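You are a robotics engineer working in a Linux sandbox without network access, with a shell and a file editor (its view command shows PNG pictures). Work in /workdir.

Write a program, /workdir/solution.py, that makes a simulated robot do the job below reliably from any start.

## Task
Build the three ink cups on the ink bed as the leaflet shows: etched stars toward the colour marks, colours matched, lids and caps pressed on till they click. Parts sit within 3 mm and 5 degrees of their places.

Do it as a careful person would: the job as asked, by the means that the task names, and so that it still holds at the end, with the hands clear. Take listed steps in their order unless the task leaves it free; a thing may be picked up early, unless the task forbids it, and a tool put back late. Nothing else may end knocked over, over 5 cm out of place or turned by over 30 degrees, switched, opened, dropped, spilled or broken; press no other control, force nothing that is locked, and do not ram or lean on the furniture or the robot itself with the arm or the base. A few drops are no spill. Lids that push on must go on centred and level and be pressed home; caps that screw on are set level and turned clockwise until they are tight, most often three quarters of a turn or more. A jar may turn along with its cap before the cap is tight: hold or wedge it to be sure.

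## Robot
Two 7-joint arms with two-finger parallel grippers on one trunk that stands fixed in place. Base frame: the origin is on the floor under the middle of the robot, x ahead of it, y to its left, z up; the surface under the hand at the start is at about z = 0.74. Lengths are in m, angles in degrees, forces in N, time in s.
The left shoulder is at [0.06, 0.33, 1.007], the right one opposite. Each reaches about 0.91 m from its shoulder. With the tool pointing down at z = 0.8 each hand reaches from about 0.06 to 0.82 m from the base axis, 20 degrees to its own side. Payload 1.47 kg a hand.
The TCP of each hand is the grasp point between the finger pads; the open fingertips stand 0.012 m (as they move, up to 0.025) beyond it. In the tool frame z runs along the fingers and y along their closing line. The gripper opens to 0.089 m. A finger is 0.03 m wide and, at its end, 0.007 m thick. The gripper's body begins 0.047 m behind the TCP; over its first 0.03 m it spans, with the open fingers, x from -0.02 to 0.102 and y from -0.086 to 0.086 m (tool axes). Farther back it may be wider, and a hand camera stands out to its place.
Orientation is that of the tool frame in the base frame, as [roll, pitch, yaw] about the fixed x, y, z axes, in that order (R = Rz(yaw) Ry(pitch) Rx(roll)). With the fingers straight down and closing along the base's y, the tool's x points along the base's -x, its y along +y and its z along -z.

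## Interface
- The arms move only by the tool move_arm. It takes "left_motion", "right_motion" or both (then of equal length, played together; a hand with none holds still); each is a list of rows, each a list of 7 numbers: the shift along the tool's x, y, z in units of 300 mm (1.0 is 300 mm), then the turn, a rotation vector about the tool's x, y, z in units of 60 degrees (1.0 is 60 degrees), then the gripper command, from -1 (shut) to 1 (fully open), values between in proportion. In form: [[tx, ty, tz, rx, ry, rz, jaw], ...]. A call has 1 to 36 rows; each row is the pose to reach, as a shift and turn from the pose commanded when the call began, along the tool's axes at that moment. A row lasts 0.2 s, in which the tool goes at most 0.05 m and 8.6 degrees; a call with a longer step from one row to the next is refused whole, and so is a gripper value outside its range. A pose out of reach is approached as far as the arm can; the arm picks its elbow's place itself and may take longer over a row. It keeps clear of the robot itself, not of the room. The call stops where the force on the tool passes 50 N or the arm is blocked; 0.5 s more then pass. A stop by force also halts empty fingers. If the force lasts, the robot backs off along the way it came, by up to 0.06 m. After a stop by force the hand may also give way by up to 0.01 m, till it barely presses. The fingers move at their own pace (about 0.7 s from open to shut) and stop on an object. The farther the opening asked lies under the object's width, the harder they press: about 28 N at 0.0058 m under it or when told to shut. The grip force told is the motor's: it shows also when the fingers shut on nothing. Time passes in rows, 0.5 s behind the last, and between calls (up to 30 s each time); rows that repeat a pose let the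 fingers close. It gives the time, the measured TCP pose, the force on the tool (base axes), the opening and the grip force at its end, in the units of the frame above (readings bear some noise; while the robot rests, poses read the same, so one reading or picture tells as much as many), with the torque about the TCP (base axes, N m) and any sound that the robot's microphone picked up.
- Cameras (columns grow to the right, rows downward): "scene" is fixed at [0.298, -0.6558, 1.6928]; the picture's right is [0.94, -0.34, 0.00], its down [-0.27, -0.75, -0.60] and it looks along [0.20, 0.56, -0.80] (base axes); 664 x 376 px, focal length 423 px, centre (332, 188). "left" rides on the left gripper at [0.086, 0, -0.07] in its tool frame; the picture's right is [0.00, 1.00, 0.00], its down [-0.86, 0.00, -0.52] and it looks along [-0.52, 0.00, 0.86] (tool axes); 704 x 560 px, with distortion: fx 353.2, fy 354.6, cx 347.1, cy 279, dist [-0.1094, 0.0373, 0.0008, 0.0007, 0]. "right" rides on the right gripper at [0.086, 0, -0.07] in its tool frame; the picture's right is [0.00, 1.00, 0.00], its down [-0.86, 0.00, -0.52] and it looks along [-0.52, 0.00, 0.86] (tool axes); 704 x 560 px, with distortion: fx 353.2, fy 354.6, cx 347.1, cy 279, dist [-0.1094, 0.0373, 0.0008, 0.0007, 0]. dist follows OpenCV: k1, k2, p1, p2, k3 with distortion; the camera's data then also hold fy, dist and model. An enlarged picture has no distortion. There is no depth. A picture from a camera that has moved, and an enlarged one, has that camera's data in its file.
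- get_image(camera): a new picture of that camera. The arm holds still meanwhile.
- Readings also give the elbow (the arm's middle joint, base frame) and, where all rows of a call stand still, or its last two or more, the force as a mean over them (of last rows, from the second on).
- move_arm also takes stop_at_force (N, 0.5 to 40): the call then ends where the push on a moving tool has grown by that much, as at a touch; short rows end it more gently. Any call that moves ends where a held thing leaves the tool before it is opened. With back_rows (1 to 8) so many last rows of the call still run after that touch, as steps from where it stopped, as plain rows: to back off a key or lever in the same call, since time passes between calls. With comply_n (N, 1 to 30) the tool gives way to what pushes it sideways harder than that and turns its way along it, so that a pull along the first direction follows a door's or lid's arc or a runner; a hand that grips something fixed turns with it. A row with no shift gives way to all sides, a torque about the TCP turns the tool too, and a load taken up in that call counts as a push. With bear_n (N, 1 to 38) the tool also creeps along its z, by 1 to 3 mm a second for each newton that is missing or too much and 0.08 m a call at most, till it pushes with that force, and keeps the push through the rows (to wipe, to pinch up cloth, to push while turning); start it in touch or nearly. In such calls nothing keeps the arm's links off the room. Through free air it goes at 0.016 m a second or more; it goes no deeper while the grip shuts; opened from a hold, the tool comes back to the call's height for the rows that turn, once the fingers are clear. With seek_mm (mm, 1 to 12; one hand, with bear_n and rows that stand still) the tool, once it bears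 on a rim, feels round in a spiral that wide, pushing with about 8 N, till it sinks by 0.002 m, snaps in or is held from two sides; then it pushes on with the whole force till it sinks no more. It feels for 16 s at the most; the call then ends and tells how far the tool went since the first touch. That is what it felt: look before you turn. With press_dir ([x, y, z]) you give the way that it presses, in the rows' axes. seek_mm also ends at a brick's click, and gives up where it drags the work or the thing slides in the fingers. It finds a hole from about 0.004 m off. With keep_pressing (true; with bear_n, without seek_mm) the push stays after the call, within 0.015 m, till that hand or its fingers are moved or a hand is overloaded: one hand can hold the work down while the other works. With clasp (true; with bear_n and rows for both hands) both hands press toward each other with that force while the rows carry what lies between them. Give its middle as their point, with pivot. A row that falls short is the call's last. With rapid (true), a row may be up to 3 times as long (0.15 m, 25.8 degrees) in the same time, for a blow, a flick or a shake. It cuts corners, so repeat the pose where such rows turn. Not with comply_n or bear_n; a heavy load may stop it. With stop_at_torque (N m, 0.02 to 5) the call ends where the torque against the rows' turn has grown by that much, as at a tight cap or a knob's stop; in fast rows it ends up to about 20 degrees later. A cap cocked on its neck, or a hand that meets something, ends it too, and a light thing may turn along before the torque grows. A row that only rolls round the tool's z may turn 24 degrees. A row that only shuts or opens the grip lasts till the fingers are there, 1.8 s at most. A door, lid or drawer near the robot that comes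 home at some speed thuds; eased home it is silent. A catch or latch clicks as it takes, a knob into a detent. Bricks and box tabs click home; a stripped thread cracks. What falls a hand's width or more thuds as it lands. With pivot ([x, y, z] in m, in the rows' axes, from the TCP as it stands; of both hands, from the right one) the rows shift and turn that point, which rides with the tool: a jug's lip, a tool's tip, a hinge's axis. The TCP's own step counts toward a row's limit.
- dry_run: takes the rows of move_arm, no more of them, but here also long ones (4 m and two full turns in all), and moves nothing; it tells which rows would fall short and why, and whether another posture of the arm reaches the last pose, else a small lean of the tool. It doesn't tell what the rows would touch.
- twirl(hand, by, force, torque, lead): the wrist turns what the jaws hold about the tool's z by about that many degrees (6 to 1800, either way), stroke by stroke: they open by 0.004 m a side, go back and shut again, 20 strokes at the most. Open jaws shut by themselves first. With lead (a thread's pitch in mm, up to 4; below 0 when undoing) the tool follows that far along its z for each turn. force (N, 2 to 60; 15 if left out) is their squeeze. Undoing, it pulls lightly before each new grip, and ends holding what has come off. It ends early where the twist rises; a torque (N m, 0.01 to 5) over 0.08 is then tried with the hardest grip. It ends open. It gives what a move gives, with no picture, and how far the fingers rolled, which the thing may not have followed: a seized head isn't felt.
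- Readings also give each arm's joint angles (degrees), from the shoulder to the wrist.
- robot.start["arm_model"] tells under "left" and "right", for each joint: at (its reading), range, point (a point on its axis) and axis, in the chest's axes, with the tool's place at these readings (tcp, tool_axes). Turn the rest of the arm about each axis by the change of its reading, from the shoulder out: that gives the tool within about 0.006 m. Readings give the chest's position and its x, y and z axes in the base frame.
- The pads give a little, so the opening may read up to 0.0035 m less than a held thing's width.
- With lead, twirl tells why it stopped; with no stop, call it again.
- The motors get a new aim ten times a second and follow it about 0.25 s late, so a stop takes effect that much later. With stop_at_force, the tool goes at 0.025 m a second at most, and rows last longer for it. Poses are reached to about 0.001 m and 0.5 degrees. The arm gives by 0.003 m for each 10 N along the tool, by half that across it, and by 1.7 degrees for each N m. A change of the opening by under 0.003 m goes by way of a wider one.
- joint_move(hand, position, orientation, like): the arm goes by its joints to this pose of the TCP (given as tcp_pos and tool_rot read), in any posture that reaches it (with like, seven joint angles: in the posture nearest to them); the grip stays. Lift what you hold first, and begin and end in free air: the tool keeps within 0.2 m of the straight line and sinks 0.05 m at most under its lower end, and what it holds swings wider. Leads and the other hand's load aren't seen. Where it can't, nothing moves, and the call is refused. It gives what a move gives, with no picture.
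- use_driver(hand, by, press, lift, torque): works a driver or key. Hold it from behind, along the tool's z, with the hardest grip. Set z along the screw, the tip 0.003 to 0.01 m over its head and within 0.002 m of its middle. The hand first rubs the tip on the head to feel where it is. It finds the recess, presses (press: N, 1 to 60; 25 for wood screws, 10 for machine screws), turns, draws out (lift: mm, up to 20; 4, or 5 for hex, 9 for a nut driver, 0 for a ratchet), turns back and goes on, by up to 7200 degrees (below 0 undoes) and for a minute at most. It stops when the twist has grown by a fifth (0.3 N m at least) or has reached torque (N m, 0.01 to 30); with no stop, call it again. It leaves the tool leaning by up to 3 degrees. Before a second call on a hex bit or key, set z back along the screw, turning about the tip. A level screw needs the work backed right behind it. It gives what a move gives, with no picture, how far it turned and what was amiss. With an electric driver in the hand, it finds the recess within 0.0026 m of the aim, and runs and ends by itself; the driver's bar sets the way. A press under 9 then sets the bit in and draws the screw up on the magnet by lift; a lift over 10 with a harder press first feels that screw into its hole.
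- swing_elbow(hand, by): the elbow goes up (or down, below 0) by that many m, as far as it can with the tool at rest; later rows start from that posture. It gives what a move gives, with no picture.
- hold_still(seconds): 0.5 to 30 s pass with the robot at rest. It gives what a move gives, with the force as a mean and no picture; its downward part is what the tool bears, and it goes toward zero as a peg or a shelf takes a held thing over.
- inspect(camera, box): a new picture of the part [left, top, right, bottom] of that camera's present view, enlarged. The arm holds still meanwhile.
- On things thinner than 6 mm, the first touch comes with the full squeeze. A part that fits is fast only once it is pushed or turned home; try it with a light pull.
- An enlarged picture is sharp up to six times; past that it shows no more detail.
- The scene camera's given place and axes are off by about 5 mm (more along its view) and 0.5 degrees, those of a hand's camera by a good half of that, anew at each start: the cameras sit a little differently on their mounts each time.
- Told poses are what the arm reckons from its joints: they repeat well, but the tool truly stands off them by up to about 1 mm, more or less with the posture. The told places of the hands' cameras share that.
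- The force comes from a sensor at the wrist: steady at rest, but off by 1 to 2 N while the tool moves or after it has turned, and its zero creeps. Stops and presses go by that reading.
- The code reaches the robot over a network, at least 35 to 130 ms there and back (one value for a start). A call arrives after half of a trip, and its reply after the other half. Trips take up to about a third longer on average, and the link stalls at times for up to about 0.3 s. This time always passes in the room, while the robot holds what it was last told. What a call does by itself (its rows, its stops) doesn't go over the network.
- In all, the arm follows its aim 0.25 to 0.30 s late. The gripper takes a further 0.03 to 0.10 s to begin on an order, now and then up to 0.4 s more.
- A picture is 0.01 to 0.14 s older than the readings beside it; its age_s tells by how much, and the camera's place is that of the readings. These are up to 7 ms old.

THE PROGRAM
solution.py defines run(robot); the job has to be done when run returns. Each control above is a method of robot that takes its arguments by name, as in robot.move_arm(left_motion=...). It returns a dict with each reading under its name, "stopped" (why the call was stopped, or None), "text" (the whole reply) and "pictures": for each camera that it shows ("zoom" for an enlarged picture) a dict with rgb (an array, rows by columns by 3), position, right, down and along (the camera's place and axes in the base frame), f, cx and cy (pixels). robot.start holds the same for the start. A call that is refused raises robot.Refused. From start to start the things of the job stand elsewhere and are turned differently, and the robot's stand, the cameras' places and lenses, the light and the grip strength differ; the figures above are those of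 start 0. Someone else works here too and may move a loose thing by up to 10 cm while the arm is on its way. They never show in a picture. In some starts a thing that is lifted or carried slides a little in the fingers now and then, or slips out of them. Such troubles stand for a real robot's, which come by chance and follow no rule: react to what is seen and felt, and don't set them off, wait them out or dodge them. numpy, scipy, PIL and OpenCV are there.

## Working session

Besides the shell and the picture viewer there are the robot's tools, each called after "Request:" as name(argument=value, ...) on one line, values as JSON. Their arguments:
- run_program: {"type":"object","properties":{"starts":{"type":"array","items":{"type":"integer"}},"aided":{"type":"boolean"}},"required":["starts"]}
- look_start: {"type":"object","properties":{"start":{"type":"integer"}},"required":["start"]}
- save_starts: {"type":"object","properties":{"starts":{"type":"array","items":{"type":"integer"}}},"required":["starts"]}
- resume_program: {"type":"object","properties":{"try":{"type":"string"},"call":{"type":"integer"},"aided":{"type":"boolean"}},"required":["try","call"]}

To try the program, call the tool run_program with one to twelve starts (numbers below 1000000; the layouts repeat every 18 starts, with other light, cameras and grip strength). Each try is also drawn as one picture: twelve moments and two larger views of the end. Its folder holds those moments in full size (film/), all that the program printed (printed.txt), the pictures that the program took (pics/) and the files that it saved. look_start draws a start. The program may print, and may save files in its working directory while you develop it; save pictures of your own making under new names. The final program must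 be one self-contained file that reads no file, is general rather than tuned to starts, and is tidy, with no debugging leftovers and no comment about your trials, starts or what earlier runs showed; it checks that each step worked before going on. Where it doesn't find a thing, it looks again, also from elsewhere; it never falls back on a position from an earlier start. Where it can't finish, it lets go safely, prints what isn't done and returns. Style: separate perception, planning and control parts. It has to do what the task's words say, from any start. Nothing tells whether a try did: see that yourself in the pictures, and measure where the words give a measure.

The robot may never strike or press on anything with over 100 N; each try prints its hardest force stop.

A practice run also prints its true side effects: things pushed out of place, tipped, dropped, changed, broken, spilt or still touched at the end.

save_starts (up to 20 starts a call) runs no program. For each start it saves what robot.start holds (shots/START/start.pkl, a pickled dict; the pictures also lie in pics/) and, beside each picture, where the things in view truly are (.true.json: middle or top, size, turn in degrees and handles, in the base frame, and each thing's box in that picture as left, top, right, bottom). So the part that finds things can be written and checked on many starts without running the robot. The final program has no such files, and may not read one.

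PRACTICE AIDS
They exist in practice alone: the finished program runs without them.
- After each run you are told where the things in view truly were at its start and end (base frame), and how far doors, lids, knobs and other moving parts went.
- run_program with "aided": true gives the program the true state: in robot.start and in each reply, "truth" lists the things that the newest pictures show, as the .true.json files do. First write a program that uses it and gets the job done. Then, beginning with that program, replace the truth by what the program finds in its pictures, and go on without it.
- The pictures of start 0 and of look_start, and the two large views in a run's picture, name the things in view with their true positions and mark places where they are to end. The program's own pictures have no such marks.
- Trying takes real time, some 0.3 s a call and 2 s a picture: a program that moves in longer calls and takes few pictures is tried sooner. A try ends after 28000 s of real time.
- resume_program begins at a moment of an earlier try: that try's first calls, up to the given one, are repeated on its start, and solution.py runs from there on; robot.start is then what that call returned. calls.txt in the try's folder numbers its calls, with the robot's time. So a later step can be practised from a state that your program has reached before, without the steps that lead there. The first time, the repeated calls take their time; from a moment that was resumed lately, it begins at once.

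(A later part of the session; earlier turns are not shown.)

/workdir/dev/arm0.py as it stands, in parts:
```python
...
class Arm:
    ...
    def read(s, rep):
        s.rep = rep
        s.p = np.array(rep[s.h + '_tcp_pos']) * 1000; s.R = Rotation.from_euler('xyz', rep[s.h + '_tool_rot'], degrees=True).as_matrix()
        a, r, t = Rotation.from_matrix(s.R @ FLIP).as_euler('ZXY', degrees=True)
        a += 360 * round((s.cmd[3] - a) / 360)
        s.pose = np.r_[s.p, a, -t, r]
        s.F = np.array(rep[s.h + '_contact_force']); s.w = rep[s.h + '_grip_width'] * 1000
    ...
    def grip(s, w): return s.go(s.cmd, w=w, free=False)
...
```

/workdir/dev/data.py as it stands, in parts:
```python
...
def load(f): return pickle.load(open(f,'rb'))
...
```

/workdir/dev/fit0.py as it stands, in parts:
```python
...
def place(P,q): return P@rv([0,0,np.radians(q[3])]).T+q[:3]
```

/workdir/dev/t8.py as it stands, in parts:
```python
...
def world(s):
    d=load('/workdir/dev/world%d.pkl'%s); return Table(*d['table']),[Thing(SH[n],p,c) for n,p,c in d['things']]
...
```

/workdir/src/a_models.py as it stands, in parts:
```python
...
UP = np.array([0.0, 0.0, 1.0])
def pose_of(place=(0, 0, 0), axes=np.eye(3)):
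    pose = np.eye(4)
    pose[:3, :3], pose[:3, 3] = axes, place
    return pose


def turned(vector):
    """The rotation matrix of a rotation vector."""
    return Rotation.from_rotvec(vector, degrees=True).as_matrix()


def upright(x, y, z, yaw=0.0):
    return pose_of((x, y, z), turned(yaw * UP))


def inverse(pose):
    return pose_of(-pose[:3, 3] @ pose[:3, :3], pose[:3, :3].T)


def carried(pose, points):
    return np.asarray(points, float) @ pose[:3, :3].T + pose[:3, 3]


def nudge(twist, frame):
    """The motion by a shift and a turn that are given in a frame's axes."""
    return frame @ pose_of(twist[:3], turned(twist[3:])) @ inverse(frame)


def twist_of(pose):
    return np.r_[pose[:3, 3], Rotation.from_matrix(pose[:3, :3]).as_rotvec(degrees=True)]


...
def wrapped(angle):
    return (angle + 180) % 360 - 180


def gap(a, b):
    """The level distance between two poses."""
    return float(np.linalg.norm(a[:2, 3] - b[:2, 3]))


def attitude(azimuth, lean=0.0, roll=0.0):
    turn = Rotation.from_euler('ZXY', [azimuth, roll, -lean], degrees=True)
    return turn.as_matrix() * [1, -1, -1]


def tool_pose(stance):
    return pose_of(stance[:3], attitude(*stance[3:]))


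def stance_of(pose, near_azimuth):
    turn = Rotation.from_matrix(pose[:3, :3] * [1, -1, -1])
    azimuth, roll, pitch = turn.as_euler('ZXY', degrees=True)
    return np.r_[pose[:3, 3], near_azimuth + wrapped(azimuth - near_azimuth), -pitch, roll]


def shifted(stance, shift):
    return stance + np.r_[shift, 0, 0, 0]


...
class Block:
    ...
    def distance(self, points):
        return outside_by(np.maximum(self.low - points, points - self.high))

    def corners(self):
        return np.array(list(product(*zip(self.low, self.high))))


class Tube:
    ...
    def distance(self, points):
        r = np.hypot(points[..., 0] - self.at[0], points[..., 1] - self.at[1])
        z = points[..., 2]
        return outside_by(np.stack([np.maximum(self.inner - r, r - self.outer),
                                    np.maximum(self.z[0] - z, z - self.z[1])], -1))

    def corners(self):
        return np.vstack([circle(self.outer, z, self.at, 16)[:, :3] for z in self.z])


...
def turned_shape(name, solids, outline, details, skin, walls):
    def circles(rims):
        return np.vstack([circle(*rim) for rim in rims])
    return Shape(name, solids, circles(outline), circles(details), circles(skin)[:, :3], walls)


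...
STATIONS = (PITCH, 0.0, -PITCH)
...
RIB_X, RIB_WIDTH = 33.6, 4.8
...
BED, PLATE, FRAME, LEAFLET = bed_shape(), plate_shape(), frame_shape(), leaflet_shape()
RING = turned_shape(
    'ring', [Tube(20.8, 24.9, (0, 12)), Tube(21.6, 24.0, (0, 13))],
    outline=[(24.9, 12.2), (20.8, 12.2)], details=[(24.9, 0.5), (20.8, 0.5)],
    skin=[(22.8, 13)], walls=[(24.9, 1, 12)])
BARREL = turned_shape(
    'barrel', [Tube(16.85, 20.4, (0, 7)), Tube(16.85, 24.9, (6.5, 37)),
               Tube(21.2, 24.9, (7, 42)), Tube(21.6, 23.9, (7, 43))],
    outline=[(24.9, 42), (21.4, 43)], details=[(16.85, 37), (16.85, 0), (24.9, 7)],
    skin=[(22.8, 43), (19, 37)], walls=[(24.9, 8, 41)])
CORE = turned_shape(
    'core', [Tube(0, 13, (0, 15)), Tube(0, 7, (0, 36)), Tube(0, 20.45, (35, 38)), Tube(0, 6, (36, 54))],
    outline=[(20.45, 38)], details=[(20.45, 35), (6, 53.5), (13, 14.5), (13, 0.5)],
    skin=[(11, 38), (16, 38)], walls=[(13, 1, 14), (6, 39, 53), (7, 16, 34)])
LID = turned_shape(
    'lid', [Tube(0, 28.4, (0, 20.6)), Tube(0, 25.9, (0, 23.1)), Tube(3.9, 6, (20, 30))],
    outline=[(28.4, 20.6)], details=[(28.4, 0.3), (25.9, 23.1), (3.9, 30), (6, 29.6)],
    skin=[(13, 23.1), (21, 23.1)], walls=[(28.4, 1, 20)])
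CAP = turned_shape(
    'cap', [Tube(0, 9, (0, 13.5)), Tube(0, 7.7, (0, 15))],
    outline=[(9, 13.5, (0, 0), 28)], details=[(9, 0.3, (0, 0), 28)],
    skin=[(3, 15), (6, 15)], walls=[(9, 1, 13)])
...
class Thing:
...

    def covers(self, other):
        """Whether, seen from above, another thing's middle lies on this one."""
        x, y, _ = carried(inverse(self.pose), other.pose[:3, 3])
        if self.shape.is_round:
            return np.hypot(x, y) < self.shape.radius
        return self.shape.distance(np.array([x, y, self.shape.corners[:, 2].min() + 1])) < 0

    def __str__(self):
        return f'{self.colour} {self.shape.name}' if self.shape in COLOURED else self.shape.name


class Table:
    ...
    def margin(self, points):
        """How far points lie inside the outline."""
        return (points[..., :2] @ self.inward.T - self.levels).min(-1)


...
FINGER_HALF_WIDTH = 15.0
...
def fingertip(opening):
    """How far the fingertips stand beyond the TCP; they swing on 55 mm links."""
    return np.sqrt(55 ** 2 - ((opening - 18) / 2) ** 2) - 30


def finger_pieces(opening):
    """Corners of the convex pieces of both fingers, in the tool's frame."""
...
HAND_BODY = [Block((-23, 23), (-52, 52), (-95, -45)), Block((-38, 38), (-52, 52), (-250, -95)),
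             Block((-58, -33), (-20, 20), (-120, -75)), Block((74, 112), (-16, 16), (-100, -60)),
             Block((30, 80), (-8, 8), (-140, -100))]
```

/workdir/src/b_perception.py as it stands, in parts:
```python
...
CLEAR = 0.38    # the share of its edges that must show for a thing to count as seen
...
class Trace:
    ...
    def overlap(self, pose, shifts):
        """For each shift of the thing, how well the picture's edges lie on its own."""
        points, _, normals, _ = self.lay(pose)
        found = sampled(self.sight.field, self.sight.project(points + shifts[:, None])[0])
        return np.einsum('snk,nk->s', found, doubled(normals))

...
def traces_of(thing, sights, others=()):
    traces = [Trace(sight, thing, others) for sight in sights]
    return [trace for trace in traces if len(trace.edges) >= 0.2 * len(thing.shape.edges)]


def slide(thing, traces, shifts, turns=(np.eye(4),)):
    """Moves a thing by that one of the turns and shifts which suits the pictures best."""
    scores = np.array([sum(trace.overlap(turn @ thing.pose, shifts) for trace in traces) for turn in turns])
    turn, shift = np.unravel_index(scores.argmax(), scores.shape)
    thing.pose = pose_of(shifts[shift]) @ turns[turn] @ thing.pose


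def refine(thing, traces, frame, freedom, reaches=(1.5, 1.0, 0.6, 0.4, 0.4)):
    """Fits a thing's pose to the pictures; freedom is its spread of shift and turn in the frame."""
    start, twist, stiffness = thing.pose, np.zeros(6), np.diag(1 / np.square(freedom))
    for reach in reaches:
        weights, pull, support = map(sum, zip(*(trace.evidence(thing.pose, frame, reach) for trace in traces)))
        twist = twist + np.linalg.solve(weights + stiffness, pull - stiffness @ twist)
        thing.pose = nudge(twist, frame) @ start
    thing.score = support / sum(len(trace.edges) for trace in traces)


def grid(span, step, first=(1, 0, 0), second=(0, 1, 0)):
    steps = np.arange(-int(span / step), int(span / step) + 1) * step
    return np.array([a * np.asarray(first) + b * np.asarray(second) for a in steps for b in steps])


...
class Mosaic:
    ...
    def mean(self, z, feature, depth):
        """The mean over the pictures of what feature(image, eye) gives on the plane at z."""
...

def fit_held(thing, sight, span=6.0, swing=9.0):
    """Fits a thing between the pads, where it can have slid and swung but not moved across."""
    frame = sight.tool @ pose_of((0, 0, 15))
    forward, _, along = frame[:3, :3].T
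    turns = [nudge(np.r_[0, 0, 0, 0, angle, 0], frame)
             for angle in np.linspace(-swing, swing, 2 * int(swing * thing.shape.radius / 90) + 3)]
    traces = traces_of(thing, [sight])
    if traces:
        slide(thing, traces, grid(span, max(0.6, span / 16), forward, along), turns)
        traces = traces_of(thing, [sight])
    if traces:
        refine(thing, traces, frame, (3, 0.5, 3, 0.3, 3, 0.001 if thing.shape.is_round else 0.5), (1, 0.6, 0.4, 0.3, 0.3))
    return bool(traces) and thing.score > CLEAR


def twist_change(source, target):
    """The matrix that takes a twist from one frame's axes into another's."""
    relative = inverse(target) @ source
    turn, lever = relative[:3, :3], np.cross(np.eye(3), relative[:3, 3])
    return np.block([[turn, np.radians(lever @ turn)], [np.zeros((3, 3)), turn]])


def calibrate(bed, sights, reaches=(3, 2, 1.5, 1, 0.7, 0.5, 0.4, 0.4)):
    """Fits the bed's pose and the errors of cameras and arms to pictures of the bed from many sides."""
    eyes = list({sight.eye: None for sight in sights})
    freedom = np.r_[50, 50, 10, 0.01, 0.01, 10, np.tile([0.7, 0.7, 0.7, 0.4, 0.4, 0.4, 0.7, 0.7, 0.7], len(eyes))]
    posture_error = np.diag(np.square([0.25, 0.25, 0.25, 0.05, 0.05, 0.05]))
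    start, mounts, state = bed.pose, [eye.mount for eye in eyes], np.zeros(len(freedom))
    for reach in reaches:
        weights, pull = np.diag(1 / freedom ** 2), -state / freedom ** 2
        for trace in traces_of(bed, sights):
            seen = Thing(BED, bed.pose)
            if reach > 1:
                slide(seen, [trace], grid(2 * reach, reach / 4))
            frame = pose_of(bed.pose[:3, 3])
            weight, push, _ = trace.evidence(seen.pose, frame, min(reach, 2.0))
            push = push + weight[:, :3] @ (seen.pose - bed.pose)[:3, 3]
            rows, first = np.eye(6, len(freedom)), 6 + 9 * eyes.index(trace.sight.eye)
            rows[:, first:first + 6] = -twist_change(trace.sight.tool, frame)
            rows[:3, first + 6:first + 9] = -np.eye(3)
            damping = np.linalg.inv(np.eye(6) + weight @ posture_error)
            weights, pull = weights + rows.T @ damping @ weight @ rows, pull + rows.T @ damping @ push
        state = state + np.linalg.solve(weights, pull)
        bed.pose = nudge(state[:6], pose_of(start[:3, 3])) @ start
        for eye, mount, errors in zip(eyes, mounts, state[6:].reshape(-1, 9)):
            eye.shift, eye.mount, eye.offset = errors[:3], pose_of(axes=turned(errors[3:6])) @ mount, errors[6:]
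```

View /tmp/m.png

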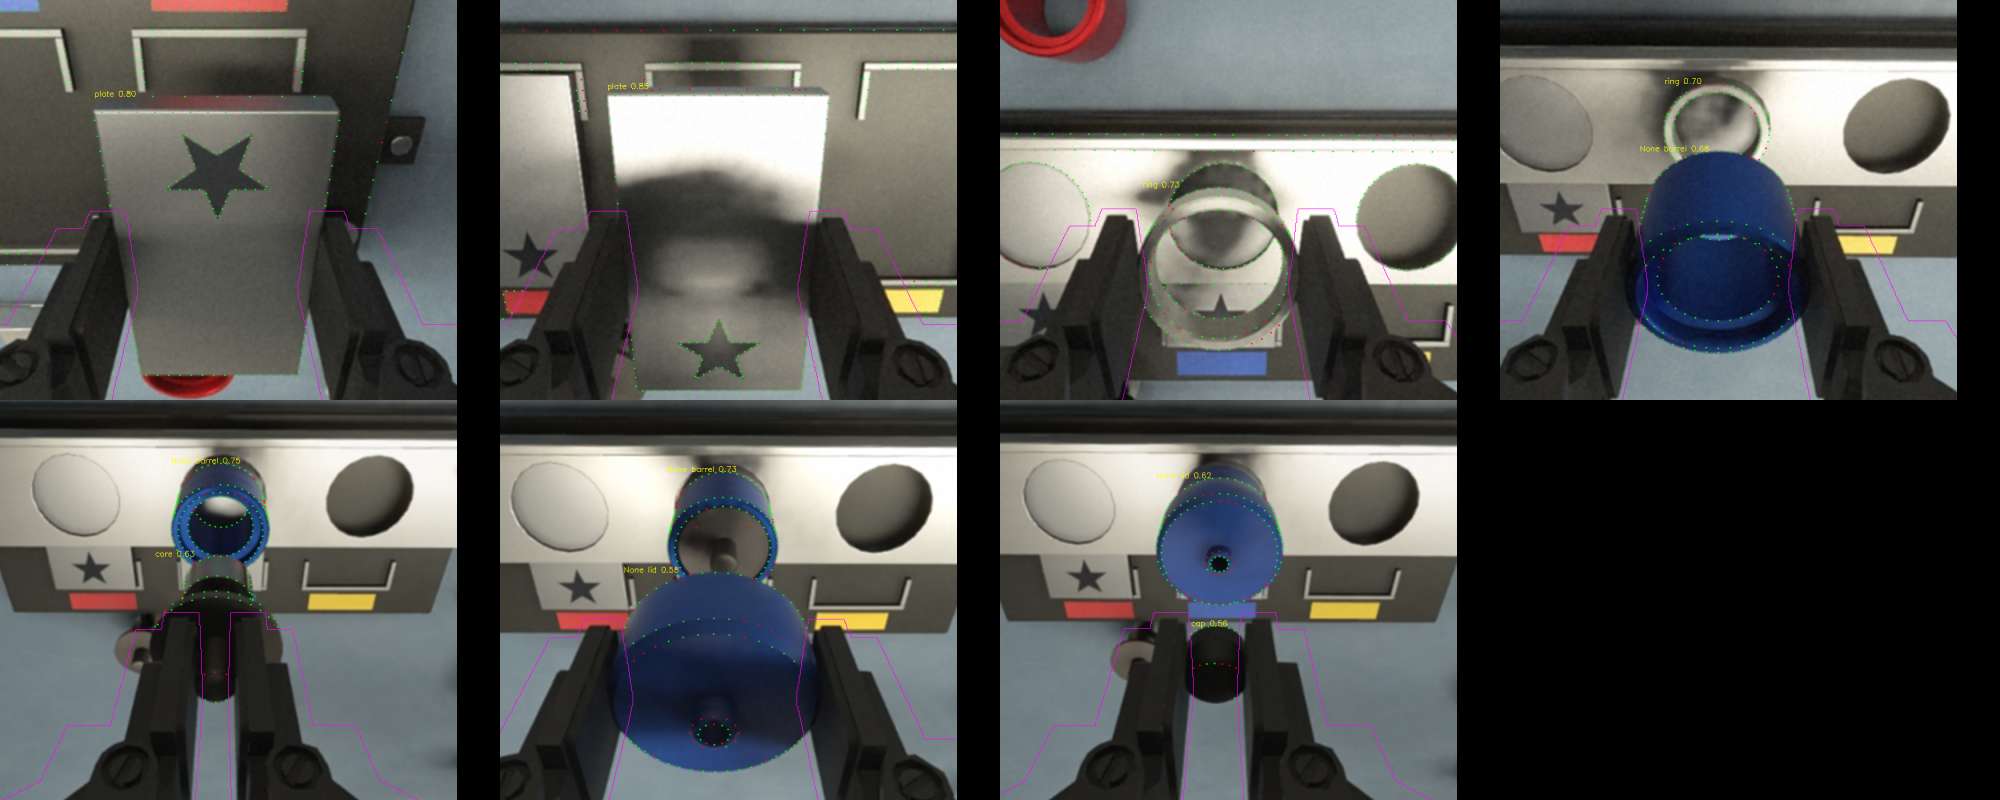

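```bash
cd /workdir; python3 - <<'EOF'
p='src/b_perception.py'; s=open(p).read()
old=s[s.index('def slide('):s.index('def refine(')]
s=s.replace(old,'''def slide(thing, traces, shifts, turns=(np.eye(4),), reluctance=2.0):
    """Moves a thing by that one of the turns and shifts which suits the pictures best; small ones win ties."""
    scores = np.array([sum(trace.overlap(turn @ thing.pose, shifts) for trace in traces) for turn in turns])
    lengths = np.linalg.norm(shifts, axis=1)
    scores -= reluctance * (lengths / lengths.max() + np.abs(np.linspace(-1, 1, len(turns)))[:, None])
    turn, shift = np.unravel_index(scores.argmax(), scores.shape)
    thing.pose = pose_of(shifts[shift]) @ turns[turn] @ thing.pose


''')
old=s[s.index('def fit_held('):s.index('def twist_change(')]
s=s.replace(old,'''def fit_held(thing, sight, span=6.0, swing=9.0):
    """Fits a thing between the pads, where it can have slid and swung but not moved across."""
    frame = sight.tool @ pose_of((0, 0, 15))
    forward, _, along = frame[:3, :3].T
    turns = [nudge(np.r_[0, 0, 0, 0, angle, 0], frame)
             for angle in np.linspace(-swing, swing, 2 * int(swing * thing.shape.radius / 90) + 5)]
    traces = traces_of(thing, [sight])
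    if traces:
        slide(thing, traces, grid(span, max(0.6, span / 16), forward, along), turns, reluctance=6.0)
        traces = traces_of(thing, [sight])
    if traces:
        freedom = 1.0, 0.4, 0.7, 0.3, 1.5, 0.001 if thing.shape.is_round else 0.5
        refine(thing, traces, frame, freedom, (1, 0.6, 0.4, 0.3, 0.3))
    return bool(traces) and thing.score > CLEAR


''')
s=s.replace("np.tile([0.7, 0.7, 0.7, 0.4, 0.4, 0.4, 0.7, 0.7, 0.7], len(eyes))","np.tile([1, 1, 1, 0.4, 0.4, 0.4, 0.7, 0.7, 0.7], len(eyes))")
open(p,'w').write(s)
EOF
cat > src/c_planning.py <<'EOF'


# ============================================================================
# Planning
# ============================================================================

@dataclass(eq=False)
class Step:
    """One step of the leaflet: a part goes on a base, at a place given in the base's frame."""
    shape: Shape
    station: int                # None for the frame, which spans all three
    base: Shape
    place: tuple
    catch: float                # how much too high the part stands when it has missed its seat
    part: Thing = None


def leaflet_steps():
    """The leaflet's steps in their order; those of one stage may come in any order."""
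    def stage(shape, base, catch, place):
        return [Step(shape, k, base, place(y), catch) for k, y in enumerate(STATIONS)]
    return [stage(PLATE, BED, 4.3, lambda y: (0, y, 0)),
            [Step(FRAME, None, BED, (22.7, 0, 11), 14.0)],
            stage(RING, FRAME, 3.0, lambda y: (-2.7, y, -1)),
            stage(BARREL, RING, 7.0, lambda y: (0, 0, 6)),
            stage(CORE, BARREL, 6.5, lambda y: (0, 0, 2)),
            stage(LID, BARREL, 6.0, lambda y: (0, 0, 37)),
            stage(CAP, LID, 6.5, lambda y: (0, 0, 24))]


@dataclass(eq=False)
class Grip:
    entry: np.ndarray           # the tool in the thing's frame as the fingers shut
    hold: np.ndarray            # and once the thing has lined up with the pads
    width: float
    cost: float

    @property
    def opening(self):
        return self.width + 12


def pinch(place, width, azimuth, lean, roll=0.0):
    """The tool pose whose pads take an upright line from this point upward."""
    sine = np.sin(np.radians(lean))
    rise = min(2.5, FINGER_HALF_WIDTH * abs(sine))
    forward = rise / sine - np.sign(sine) * FINGER_HALF_WIDTH if sine else 0.0
    axes = attitude(azimuth, lean, roll)
    return pose_of(place + rise * UP - axes @ (forward, 0, fingertip(width)), axes)


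def rib_grips():
    """Grips on the frame's rib; one that comes in rolled tips the frame over to the pads."""
    grips = []
    for azimuth, lean, roll, y in product((-90, 90), (0, 10, 20, 30, 40), range(-36, 37, 6), range(-60, 61, 30)):
        hold = pinch(np.array([RIB_X, y, 5.0]), RIB_WIDTH, azimuth, lean)
        entry = nudge(np.r_[0, 0, 0, roll, 0, 0], upright(RIB_X, y, 15, azimuth)) @ hold
        lowest = carried(entry, np.vstack(finger_pieces(RIB_WIDTH + 12)[:2]))[:, 2].min()
        lift = pose_of(entry[:3, :3] @ (0, 0, (5.0 - lowest) / entry[2, 2]))
        deeper = pose_of((0, 0, (5.0 - lowest) / entry[2, 2]))
        grips.append(Grip(lift @ entry, hold @ deeper, RIB_WIDTH, (lean / 25) ** 2 + (roll / 15) ** 2 + (y / 35) ** 2))
    return grips


@lru_cache(maxsize=None)
def grips_of(shape):
    if shape is FRAME:
        return rib_grips()
    width, heights = {PLATE: (56, [2.5]), RING: (50, [2.5, 5]), BARREL: (50, [22]), CORE: (12, [39.5, 42.5]),
                      LID: (57, [3]), CAP: (18, [2.5])}[shape]
    ways = [(0, 0)] if shape.is_round else product((0, 180), (0, -12, 12))
    grips = []
    for (azimuth, x), z, lean in product(ways, heights, (-15, 0, 10, 20, 28, 35, 42, 50, 57)):
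        pose = pinch(np.array([x, 0, z]), width, azimuth, lean)
        grips.append(Grip(pose, pose, width, (lean / 20) ** 2 + (x / 10) ** 2 + (z - heights[0]) / 10 + (lean < 0)))
    return grips


class Reach:
    """Which tool poses one arm can take."""
    TO_WRIST, WRIST_OFFSET = 247.0, 76.0
    SHORTEST, EASY, LONGEST = 215.0, 615.0, 640.0      # from the shoulder to the wrist's joint
    TWIST = 170.0                                      # of the azimuth against the arm's heading

    def __init__(self, shoulder):
        self.shoulder = shoulder

    def wrist(self, poses):
        along = poses[..., :3, 2]
        behind = poses[..., :3, 3] - self.TO_WRIST * along
        aside = self.shoulder - behind
        aside = aside - along * (aside * along).sum(-1, keepdims=True)
        return behind + self.WRIST_OFFSET * aside / np.linalg.norm(aside, axis=-1, keepdims=True)

    def stretch(self, poses):
        return np.linalg.norm(self.wrist(poses) - self.shoulder, axis=-1)

    def heading(self, places):
        way = places[..., :3] - self.shoulder
        return np.degrees(np.arctan2(way[..., 1], way[..., 0]))

    def cost(self, poses):
        """How awkward it is to work at these poses and just above them; infinite out of reach."""
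        stretch = np.maximum(self.stretch(poses), self.stretch(pose_of(40 * UP) @ poses))
        azimuth = np.degrees(np.arctan2(poses[..., 0, 1], -poses[..., 1, 1]))
        twist = np.abs(wrapped(azimuth - self.heading(poses[..., 3])))
        cost = (np.maximum(stretch - self.EASY, 0) / 18) ** 2 + (np.maximum(300 - stretch, 0) / 70) ** 2
        possible = (stretch > self.SHORTEST) & (stretch < self.LONGEST) & (twist < self.TWIST)
        return np.where(possible, cost + (twist / 170) ** 2, np.inf)

    def stance(self, pose):
        return stance_of(pose, self.heading(pose[:3, 3]))

    def drawn_in(self, stance):
        """The stance, moved level toward the shoulder as far as it must be."""
        for _ in range(8):
            pose = tool_pose(stance)
            way = (self.shoulder - self.wrist(pose)) * [1, 1, 0]
            excess = self.stretch(pose) - self.LONGEST
            if excess < 0.1:
                break
            stance = shifted(stance, way * excess / np.linalg.norm(way))
        return stance


def lattice(corners, spacing):
    """Balls, as rows of a middle and a radius, that stand for a convex piece."""
    share = np.linspace(0, 1, int(np.ptp(corners, axis=0).max() / spacing) + 2)[:, None, None, None]
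    points = (corners[:, None] * share + corners * (1 - share)).reshape(-1, 3)
    points = points[np.unique(np.rint(points / spacing), axis=0, return_index=True)[1]]
    points = np.vstack([points, corners])
    return np.c_[points, np.full(len(points), max(0.0, spacing - 6) / 3)]


@lru_cache(maxsize=None)
def hand_balls(opening):
    fingers = [lattice(piece, spacing) for piece, spacing in zip(finger_pieces(opening), (4, 4, 6, 6, 9, 9, 10, 10))]
    return np.vstack(fingers + [lattice(block.corners(), 15) for block in HAND_BODY])


def arm_balls(reach, pose, opening, load=None):
    """Balls that stand for the hand, for the forearm and for what the hand holds at this pose."""
    balls = hand_balls(round(opening))
    if load is not None:
        points = carried(load.pose, np.vstack([load.shape.corners, load.shape.edges[:, :3]]))
        balls = np.vstack([balls, np.c_[points, np.zeros(len(points))]])
    wrist = reach.wrist(pose)
    forearm = wrist + np.linspace(0, 0.4, 6)[:, None] * (reach.shoulder - wrist)
    return np.vstack([np.c_[carried(pose, balls[:, :3]), balls[:, 3]], np.c_[forearm, np.full(6, 60.0)]])


def clearances(balls, things, table):
    """The balls' distances from the table and from each thing that is near them."""
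    lowest = balls[:, 2] - balls[:, 3]
    gaps = [lowest.min() - table.z]
    for thing in things:
        near = balls[lowest < thing.pose[2, 3] + thing.shape.height + thing.shape.radius * (1 - thing.pose[2, 2]) + 30]
        near = near[np.linalg.norm(near[:, :3] - thing.pose[:3, 3], axis=1) - near[:, 3]
                    < np.hypot(thing.shape.radius, thing.shape.height) + 30]
        if len(near):
            gaps.append((thing.distance(near[:, :3]) - near[:, 3]).min())
    return np.array(gaps)


class Site:
    """The ways in which the hands can take a thing from a pose, or set it down there."""

    def __init__(self, planner, thing, taking, others):
        self.planner, self.thing, self.others = planner, thing, others
        self.grips = grips_of(thing.shape)
        tools = np.array([grip.entry if taking else grip.hold for grip in self.grips])
        self.poses = thing.pose @ (SPINS if thing.shape.is_round else SPINS[:1]) @ tools[:, None]
        self.costs = {hand: reach.cost(self.poses) for hand, reach in planner.reaches.items()}
        self.stands = {}

    def bounds(self, hand):
        return self.costs[hand].min(1)

    def stand(self, hand, index):
        """The cost and the pose of the best way with this hand and grip."""
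        if (hand, index) not in self.stands:
            best, costs = (np.inf, None), self.costs[hand][index]
            for spin in np.argsort(costs):
                if costs[spin] >= best[0]:
                    break
                pose = self.poses[index, spin]
                cost = costs[spin] + self.planner.crowding(hand, pose, self.grips[index], self.thing, self.others)
                best = (cost, pose) if cost < best[0] else best
            self.stands[hand, index] = best
        return self.stands[hand, index]


SPINS = np.array([upright(0, 0, 0, yaw) for yaw in range(0, 360, 10)])


@dataclass(eq=False)
class Carry:
    """One hand takes a thing at one tool pose and sets it down at another."""
    cost: float
    hand: str
    grip: Grip
    pick: np.ndarray
    put: np.ndarray
    rest: np.ndarray = None     # the thing's pose on the table, where that is only a stop on the way


class Planner:
    """Chooses hands, grips, stops on the table and routes."""
    STOP_COST = 4.0
    BERTH = 18.0

    def __init__(self, reaches, world):
        self.reaches, self.world = reaches, world
        self.failed = []        # hands and tool poses at which something went wrong

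    def obstacles(self, hand, *without):
        parked = [Thing(PARKED_HAND, upright(*parking(reach)[:3]))
                  for other, reach in self.reaches.items() if other != hand]
        return [thing for thing in self.world.things if thing not in without] + parked

    def crowding(self, hand, pose, grip, thing, others):
        """The cost of how close the opened hand comes to things; infinite if it would touch one."""
        balls = arm_balls(self.reaches[hand], pose, grip.opening)
        gaps = clearances(balls, self.obstacles(hand, *others), self.world.table)
        if gaps.min() < 1.0 or clearances(balls, [thing], self.world.table).min() < -0.5 - 9 * (thing.shape is FRAME):
            return np.inf
        repeats = sum(other == hand and np.abs(twist_of(inverse(pose) @ old)).max() < 15 for other, old in self.failed)
        return (np.maximum(9 - gaps, 0) ** 2).sum() / 25 + 3.0 * repeats

    def bounds(self, source, target):
        """For each hand and grip, a cost that a carry between two sites cannot undercut."""
        own = np.array([grip.cost for grip in source.grips]) + gap(source.thing.pose, target.thing.pose) / 600
        return {hand: own + source.bounds(hand) + target.bounds(hand) for hand in self.reaches}

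    def carry(self, source, target, limit=np.inf):
        best = None
        options = [(bound, hand, index) for hand, bounds in self.bounds(source, target).items()
                   for index, bound in enumerate(bounds) if bound < limit]
        for bound, hand, index in sorted(options):
            if bound >= limit:
                break
            cost = bound - source.bounds(hand)[index] + source.stand(hand, index)[0]
            if cost < limit:
                cost += target.stand(hand, index)[0] - target.bounds(hand)[index]
            if cost < limit:
                limit = cost
                best = Carry(cost, hand, source.grips[index], source.stand(hand, index)[1], target.stand(hand, index)[1])
        return best

    def free_spots(self, thing):
        """Poses on the table at which a thing would lie well apart from all others."""
        shape, table = thing.shape, self.world.table
        places = grid(560, 30 if shape.is_round else 40) + (600, self.world.bed.pose[1, 3], table.z)
        places = places[(table.margin(places) > 110) & (places[:, 0] < 800)]
        outline = shape.outline[::3, :3] * [1, 1, 0] + UP
        spots = []
        for yaw in [0] if shape.is_round else range(0, 360, 30):
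            points = places[:, None] + outline @ turned(yaw * UP).T
            room = table.margin(points).min(1) - 50
            for other in self.world.things:
                if other is not thing:
                    room = np.minimum(room, other.plan_distance(points).min(1))
                    room[other.plan_distance(places) < shape.outline[:, 0].max()] = 0
            spots += [upright(*place, yaw) for place in places[room > 22]]
        return spots

    def plan(self, thing, seat):
        """The first carry on the cheapest way to a seat, straight or by a stop on the table."""
        source, target = Site(self, thing, True, [thing]), Site(self, Thing(thing.shape, seat), False, [thing])
        best = self.carry(source, target)
        unavoidable = [min((site.stand(hand, index)[0] for hand in self.reaches
                            for index in np.argsort(site.bounds(hand) + [grip.cost for grip in site.grips])[:8]))
                       for site in (source, target)]
        limit = np.inf if best is None else best.cost - self.STOP_COST
        if sum(unavoidable) > limit:
            return best
        stops = []
        for spot in self.free_spots(thing):
            down, up = (Site(self, Thing(thing.shape, spot), taking, [thing]) for taking in (False, True))
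            legs = [min(bounds.min() for bounds in self.bounds(*leg).values()) for leg in ((source, down), (up, target))]
            stops.append((sum(legs), down, up))
        for bound, down, up in sorted(stops, key=lambda stop: stop[0])[:40]:
            first = self.carry(source, down, limit) if bound < limit else None
            second = first and self.carry(up, target, limit - first.cost)
            if second:
                limit = first.cost + second.cost
                best, first.rest, first.cost = first, down.thing.pose, limit + self.STOP_COST
        return best

    def is_clear(self, hand, stance, opening, load, without=()):
        balls = arm_balls(self.reaches[hand], tool_pose(stance), opening, load)
        return clearances(balls, self.obstacles(hand, *without), self.world.table).min() > self.BERTH

    def route(self, hand, start, goal, opening, load=None):
        """Stances that lead up from the start, across over everything and down to the goal."""
        reach = self.reaches[hand]
        for extra, inward in product(range(0, 241, 30), (0, 120, 240)):
            ends = [np.r_[stance[:2], max(start[2], goal[2]) + extra, stance[3:]] for stance in (start, goal)]
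            if inward:
                middle = np.mean(ends, 0)
                way = (reach.shoulder - middle[:3]) * [1, 1, 0]
                hub = middle[:3] + way / np.linalg.norm(way) * min(inward, np.linalg.norm(way) - 380)
                ends[1:1] = [np.r_[hub, start[3:]], np.r_[hub, goal[3:]]]
            across = [reach.drawn_in(stance) for stance in between(ends, 25, 8)]
            if all(self.is_clear(hand, stance, opening, load) for stance in across):
                up, down = between([start, ends[0]], 25, 8)[1:], between([ends[-1], goal], 25, 8)[:-1]
                return [reach.drawn_in(stance) for stance in up + across + down] + [goal]
        return None


def between(stances, length, angle):
    """The stances, with others between them so that no step is longer than this."""
    path = [stances[0]]
    for start, end in zip(stances, stances[1:]):
        change = end - start
        count = int(np.ceil(max(np.linalg.norm(change[:3]) / length, np.abs(change[3:]).sum() / angle)))
        path += [start + change * (k + 1) / count for k in range(count)]
    return path


def parking(reach):
    x, y, _ = reach.shoulder
    return np.array([x + 290, y * 1.3, 1000, 0, 10, 0])
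EOF
python3 - <<'EOF'
p='/workdir/src/a_models.py'; s=open(p).read()
old=s[s.index('    def covers(self, other):'):s.index('    def __str__(self):')]
s=s.replace(old,'''    def plan_distance(self, points):
        """How far points lie outside this thing as seen from above."""
        local = carried(inverse(self.pose), points * [1, 1, 0] + self.pose[2, 3] * UP)
        if self.shape.is_round:
            return np.linalg.norm(local[..., :2], axis=-1) - self.shape.radius
        return self.shape.distance(local * [1, 1, 0] + (self.shape.corners[:, 2].min() + 1) * UP)

    def covers(self, other):
        return self.plan_distance(other.pose[:3, 3]) < 0

''')
s+='''
PARKED_HAND = turned_shape('hand', [Tube(0, 130, (-50, 300))], [(130, 0)], [(130, 0)], [(0, 0)], [])
'''
open(p,'w').write(s)
EOF
cd dev; python3 t9.py | tail -6; python3 t7.py 0 | tr -d "'"; cat > t10.py <<'EOF'
from t8 import *
class W: pass
def sim(s,verbose=True):
    w=W(); w.table,w.things=world(s); w.bed=w.things[0]; w.bed.built=True
    pl=Planner({'left':Reach(np.array([60,330,1007.])),'right':Reach(np.array([60,-330,1007.]))},w)
    done={}; out=[]
    for stage in leaflet_steps():
        for st in sorted(stage,key=lambda st:-(st.station or 0) if stage[0].shape in (PLATE,RING,BARREL) else (st.station or 0)):
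            base=w.bed if st.base is BED else done[st.base,None if st.base is FRAME else st.station]
            seat=base.pose@upright(*st.place); col=['red','blue','yellow'][st.station or 0]
            t0=time.time()
            C=[t for t in w.things if t.shape is st.shape and not t.built and t.colour in (None,col)]
            opts=[(pl.plan(t,seat),t) for t in C]; opts=[o for o in opts if o[0]]
            if not opts: out.append('%s:FAIL%s'%(st.shape.name,[t.pose[:2,3].round() for t in C])); t=C[0]
            else:
                c,t=min(opts,key=lambda o:o[0].cost); txt=st.shape.name[:2]+':'
                for k in range(3):
                    a=pl.reaches[c.hand].stance(c.pick); txt+='%s%d'%(c.hand[0],round(a[4]))+('r%d'%round(a[5]) if abs(a[5])>1 else '')
                    if c.rest is None: break
                    txt+='>'; t.pose=c.rest; c0=c; c=pl.plan(t,seat)
                out.append(txt+'(%.0f)'%c.cost+('[%.0fs]'%(time.time()-t0) if time.time()-t0>5 else ''))
            t.pose=seat; t.built=True; done[st.shape,st.station]=t
    print(s,' '.join(out),flush=True)
for s in map(int,sys.argv[1:]): sim(s)
EOF
export OMP_NUM_THREADS=1 OPENBLAS_NUM_THREADS=1; time python3 t10.py 0 1
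```

```text
core_look193.pkl True 0.63 0.0s [ 0.07 -0.21 -0.66 -0.07  0.04 -0.  ] slant 0.1 | target True 0.75 [-1.88  1.4   0.  ]
core_hover194.pkl True 0.56 0.0s [ 0.13 -0.02 -0.69 -0.01 -0.02 -0.  ] slant 0.1 | target True 0.72 [-1.97  1.15  0.  ]
lid_look222.pkl True 0.57 0.0s [ 1.21 -0.07  0.22  0.02  0.27 -0.  ] slant 0.2 | target True 0.73 [-0.74  0.64  0.  ]
lid_hover223.pkl True 0.61 0.0s [ 1.26 -0.07  0.24  0.03  0.28 -0.  ] slant 0.2 | target True 0.66 [-0.43  0.53  0.  ]
cap_look258.pkl True 0.59 0.0s [ 0.82 -0.02  0.04 -0.    0.01 -0.  ] slant 0.1 | target True 0.62 [ 0.04  1.55 -0.  ]
cap_hover260.pkl True 0.50 0.0s [ 0.75 -0.02  0.05 -0.    0.01 -0.  ] slant 0.3 | target True 0.68 [ 0.19  1.46 -0.  ]
0 16s z 756.7 20 {plate: 0.64, frame: 0.75, ring: 0.79, barrel: 0.66, core: 0.58, lid: 0.63, cap: 0.68, leaflet: 0.8} err [1.56 1.63] 1 rby [b, b, r, r, y, y] leaf [([889.0, 32.0], 1)] tab [ 223. -699.] [1047.  697.]
0 pl:r0(2) pl:l0(3) pl:l0(3) fr:r20r12(3) ri:l10(3) ri:l20(3) ri:l50(9) ba:l10(1) ba:r10(1) ba:l20(1) co:l0(3) co:l10(3) co:r0(4) li:l10(1) li:r10(1) li:r0(1) ca:l10(4) ca:r10(4) ca:r0(3)
1 pl:r0(1) pl:l10(2) pl:l50(11) fr:r20r-12>l40(6) ri:l28(4) ri:l10(3) ri:l10(2) ba:l28(3) ba:l10(1) ba:l20(1) co:l10(3) co:r10(4) co:r10(3) li:l20(2) li:r10(2) li:r10(1) ca:r28(5) ca:r10(4) ca:r10(4)
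real	0m25.618s
user	0m25.533s
sys	0m0.044s
```

```bash
cd /workdir; python3 - <<'EOF'
p='src/c_planning.py'; s=open(p).read()
s=s.replace('''        self.costs = {hand: reach.cost(self.poses) for hand, reach in planner.reaches.items()}
''','''        lean = np.degrees(np.arccos(np.clip(-self.poses[..., 2, 2], -1, 1)))
        fitting = (lean / 18) ** 2 if thing.built else 0
        self.costs = {hand: reach.cost(self.poses) + fitting for hand, reach in planner.reaches.items()}
''')
s=s.replace("Site(self, Thing(thing.shape, seat), False, [thing])","Site(self, Thing(thing.shape, seat, built=True), False, [thing])")
open(p,'w').write(s)
EOF
cd dev; export OMP_NUM_THREADS=1 OPENBLAS_NUM_THREADS=1; time (python3 t10.py 0 1 2 3 4 5 6 7 8 > /tmp/a.txt 2>&1 &  python3 t10.py 9 10 11 12 13 14 15 16 17 > /tmp/b.txt 2>&1; wait); cat /tmp/a.txt /tmp/b.txt
```

```text
0 pl:r0(2) pl:l0(3) pl:l0(3) fr:r10r12(4) ri:l10(3)[12s] ri:l20(5)[7s] ri:l50>l0(2)[7s] ba:l10(2) ba:l0(1) ba:l10(2) co:l0(3) co:l10(4) co:r0(4) li:l10(2) li:r10(2) li:r0(1) ca:l10(4) ca:r10(4) ca:r0(3)
1 pl:r0(1) pl:l10(2) pl:l50>l0(2) fr:r20r-12>l30r6(10) ri:l20(5)[6s] ri:l10(3) ri:l10(3) ba:l28(5) ba:l10(1) ba:l20(3) co:l10(3) co:r10(4) co:r10(4) li:l10(3) li:r10(2) li:r10(2) ca:r20(6) ca:r10(4) ca:r10(4)
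2 pl:r0(2) pl:l10(2) pl:l0(2) fr:r10r-24(4) ri:l0>r0(2)[21s] ri:l10(3)[6s] ri:l35(10) ba:l0>r0(1) ba:l10(2) ba:l28(7) co:r0(3) co:r0(3) co:r0(3) li:r0(1) li:r0(1) li:r0(1) ca:r10(4)[8s] ca:r0(3)[8s] ca:r42(14)[7s]
3 pl:l0(2) pl:l0(2) pl:l0(3) fr:l10r24(4) ri:l0(2)[10s] ri:l0(2)[8s] ri:l42>l0(2)[7s] ba:l10(2) ba:l0(0) ba:l10(1) co:l10(4) co:r10(5) co:r10(4) li:l0(1) li:r20(3) li:l0(1) ca:l20(6)[15s] ca:r10(6) ca:r10(4)
4 pl:r0(2) pl:l10(3) pl:l0(3) fr:r0r-18(3) ri:r0(2)[12s] ri:l10(3) ri:l20(5) ba:l28(6) ba:l20(3) ba:r0(0) co:r0(3) co:r0(3) co:r0(3) li:r0(1) li:r0(1) li:r0(1) ca:r10(4) ca:r0(3) ca:r0(3)
5 pl:r0(3) pl:l10(3) pl:l0(2) fr:r10r-24(4) ri:l0>r0(2)[24s] ri:l10(3) ri:l10(3) ba:r0(0) ba:l10(2) ba:r10(2) co:r0(3) co:r0(3) co:r0(3) li:r10(2) li:r0(1) li:r0(1) ca:r0(4) ca:r0(3) ca:r0(3)
6 pl:r0(2) pl:l0(2) pl:l0(2) fr:l10r18(5) ri:l10(3) ri:l0(2) ri:l10(3) ba:l10(2) ba:l0(1) ba:l20(3) co:l0(3) co:l10(4) co:r0(3) li:r10(2) li:r20(4) li:r0(1) ca:r10(5)[15s] ca:r20(5)[16s] ca:l42(15)[16s]
7 pl:l10(3) pl:l0(2) pl:l0(2) fr:r10r-30(7) ri:r0(2) ri:l0(2) ri:l0(2) ba:l50>r0(0) ba:l0(1) ba:l20(3) co:r10(4) co:r10(4) co:r0(3) li:r10(3) li:r0(1) li:r42>r0(1) ca:l10(4) ca:r10(4) ca:r20(5)
8 pl:r0(2) pl:l10(3) pl:l0(2) fr:r0r-18(3) ri:r0(2)[9s] ri:r0(2) ri:l0(3) ba:l28(5) ba:l10(2) ba:l10(1) co:r0(3) co:r0(3) co:r0(4) li:r0(1) li:r0(1) li:r0(1) ca:r10(4) ca:r0(3) ca:r10(4)
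9 pl:r20(7) pl:l10(3) pl:l35(12) fr:r10r-24(5) ri:r0(2)[9s] ri:l10(3) ri:l10(4) ba:r0(1) ba:l10(2) ba:l10(1) co:r0(3) co:r0(3) co:r0(3) li:r20(4) li:r0(1) li:r0(1) ca:r0(4)[18s] ca:r0(3)[15s] ca:r42(15)[15s]
10 pl:r0(2) pl:l0(2) pl:l0(2) fr:r10r-36(9) ri:r0(2) ri:l0(2) ri:l0(2) ba:l10(2) ba:l0(1) ba:l0(0) co:r10(4) co:r10(4) co:r0(3) li:r10(2) li:r50>r0(1) li:r10(2) ca:r10(5) ca:r10(4) ca:r0(4)
11 pl:r0(2) pl:l10(7) pl:l35(10) fr:r10r-24(5) ri:l10(3) ri:l0(2) ri:l0(2) ba:l10(2) ba:l0(1) ba:l0(0) co:r10(4) co:r10(4) co:r10(4) li:l0(1) li:r10(1) li:r10(2) ca:r10(5) ca:r10(4) ca:r0(3)
12 pl:r0(2) pl:l0(2) pl:l0(2) fr:r10r-30(7) ri:r0(2) ri:l0(2) ri:l0(2) ba:l10(1) ba:l0(1) ba:l10(1) co:l0(3) co:r10(4) co:r0(3) li:r10(2) li:r0(1) li:r10(2) ca:r10(5) ca:r10(4) cap:FAIL[array([743.,  44.])]
13 pl:r0(2) pl:l0(2) pl:l0(2) fr:l10r24(6) ri:r0(2) ri:l0(2) ri:l0(2) ba:l10(2) ba:l10(1) ba:l10(1) co:r10(4) co:r10(4) co:r0(3) li:r10(2) li:r10(1) li:r20(3) ca:l10(4) ca:r10(4) ca:r0(3)
14 pl:r0(2) pl:l0(2) pl:l0(2) fr:r10r-24(5) ri:r0(2) ri:l0(2) ri:l10(3) ba:r10(2) ba:l10(1) ba:l20(3) co:l0(3) co:l10(4) co:r0(3) li:r10(2) li:r0(2) li:r0(1) ca:r10(5) ca:r10(4) ca:r20(6)
15 pl:r0(2) pl:r10(2) pl:r0(2) fr:r10r-18(3) ri:r0(2)[15s] ri:l10>r0(2)[13s] ri:l35(10) ba:l0>r0(1) ba:l0>r0(0) ba:l10(3) co:r0(3) co:r0(3) co:r0(3) li:r20(3) li:r0(1) li:r0(1) ca:r0(3) ca:r0(3) ca:r0(3)
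16 pl:r0(2) pl:l10(2) pl:l0(2) fr:r10r-24(4) ri:r0(2)[19s] ri:l10(3) ri:l10(3) ba:l28(5) ba:l10(2) ba:r0(0) co:r0(3) co:r0(3) co:r28(9) li:r0(2) li:r0(2) li:r0(1) ca:r0(4) ca:r0(3) ca:r0(3)
17 pl:r0(2) pl:l0(2) pl:l0(2) fr:r10r-24(5) ri:l10(3) ri:l0(2) ri:l0(2) ba:l10(1) ba:l28(6) ba:l0(1) co:l0(3) co:r10(4) co:r0(3) li:r20(5) li:l0(1) li:r0(1) ca:l0(3) ca:r10(4) ca:r0(3)
real	5m8.514s
user	8m46.661s
sys	0m0.161s
```

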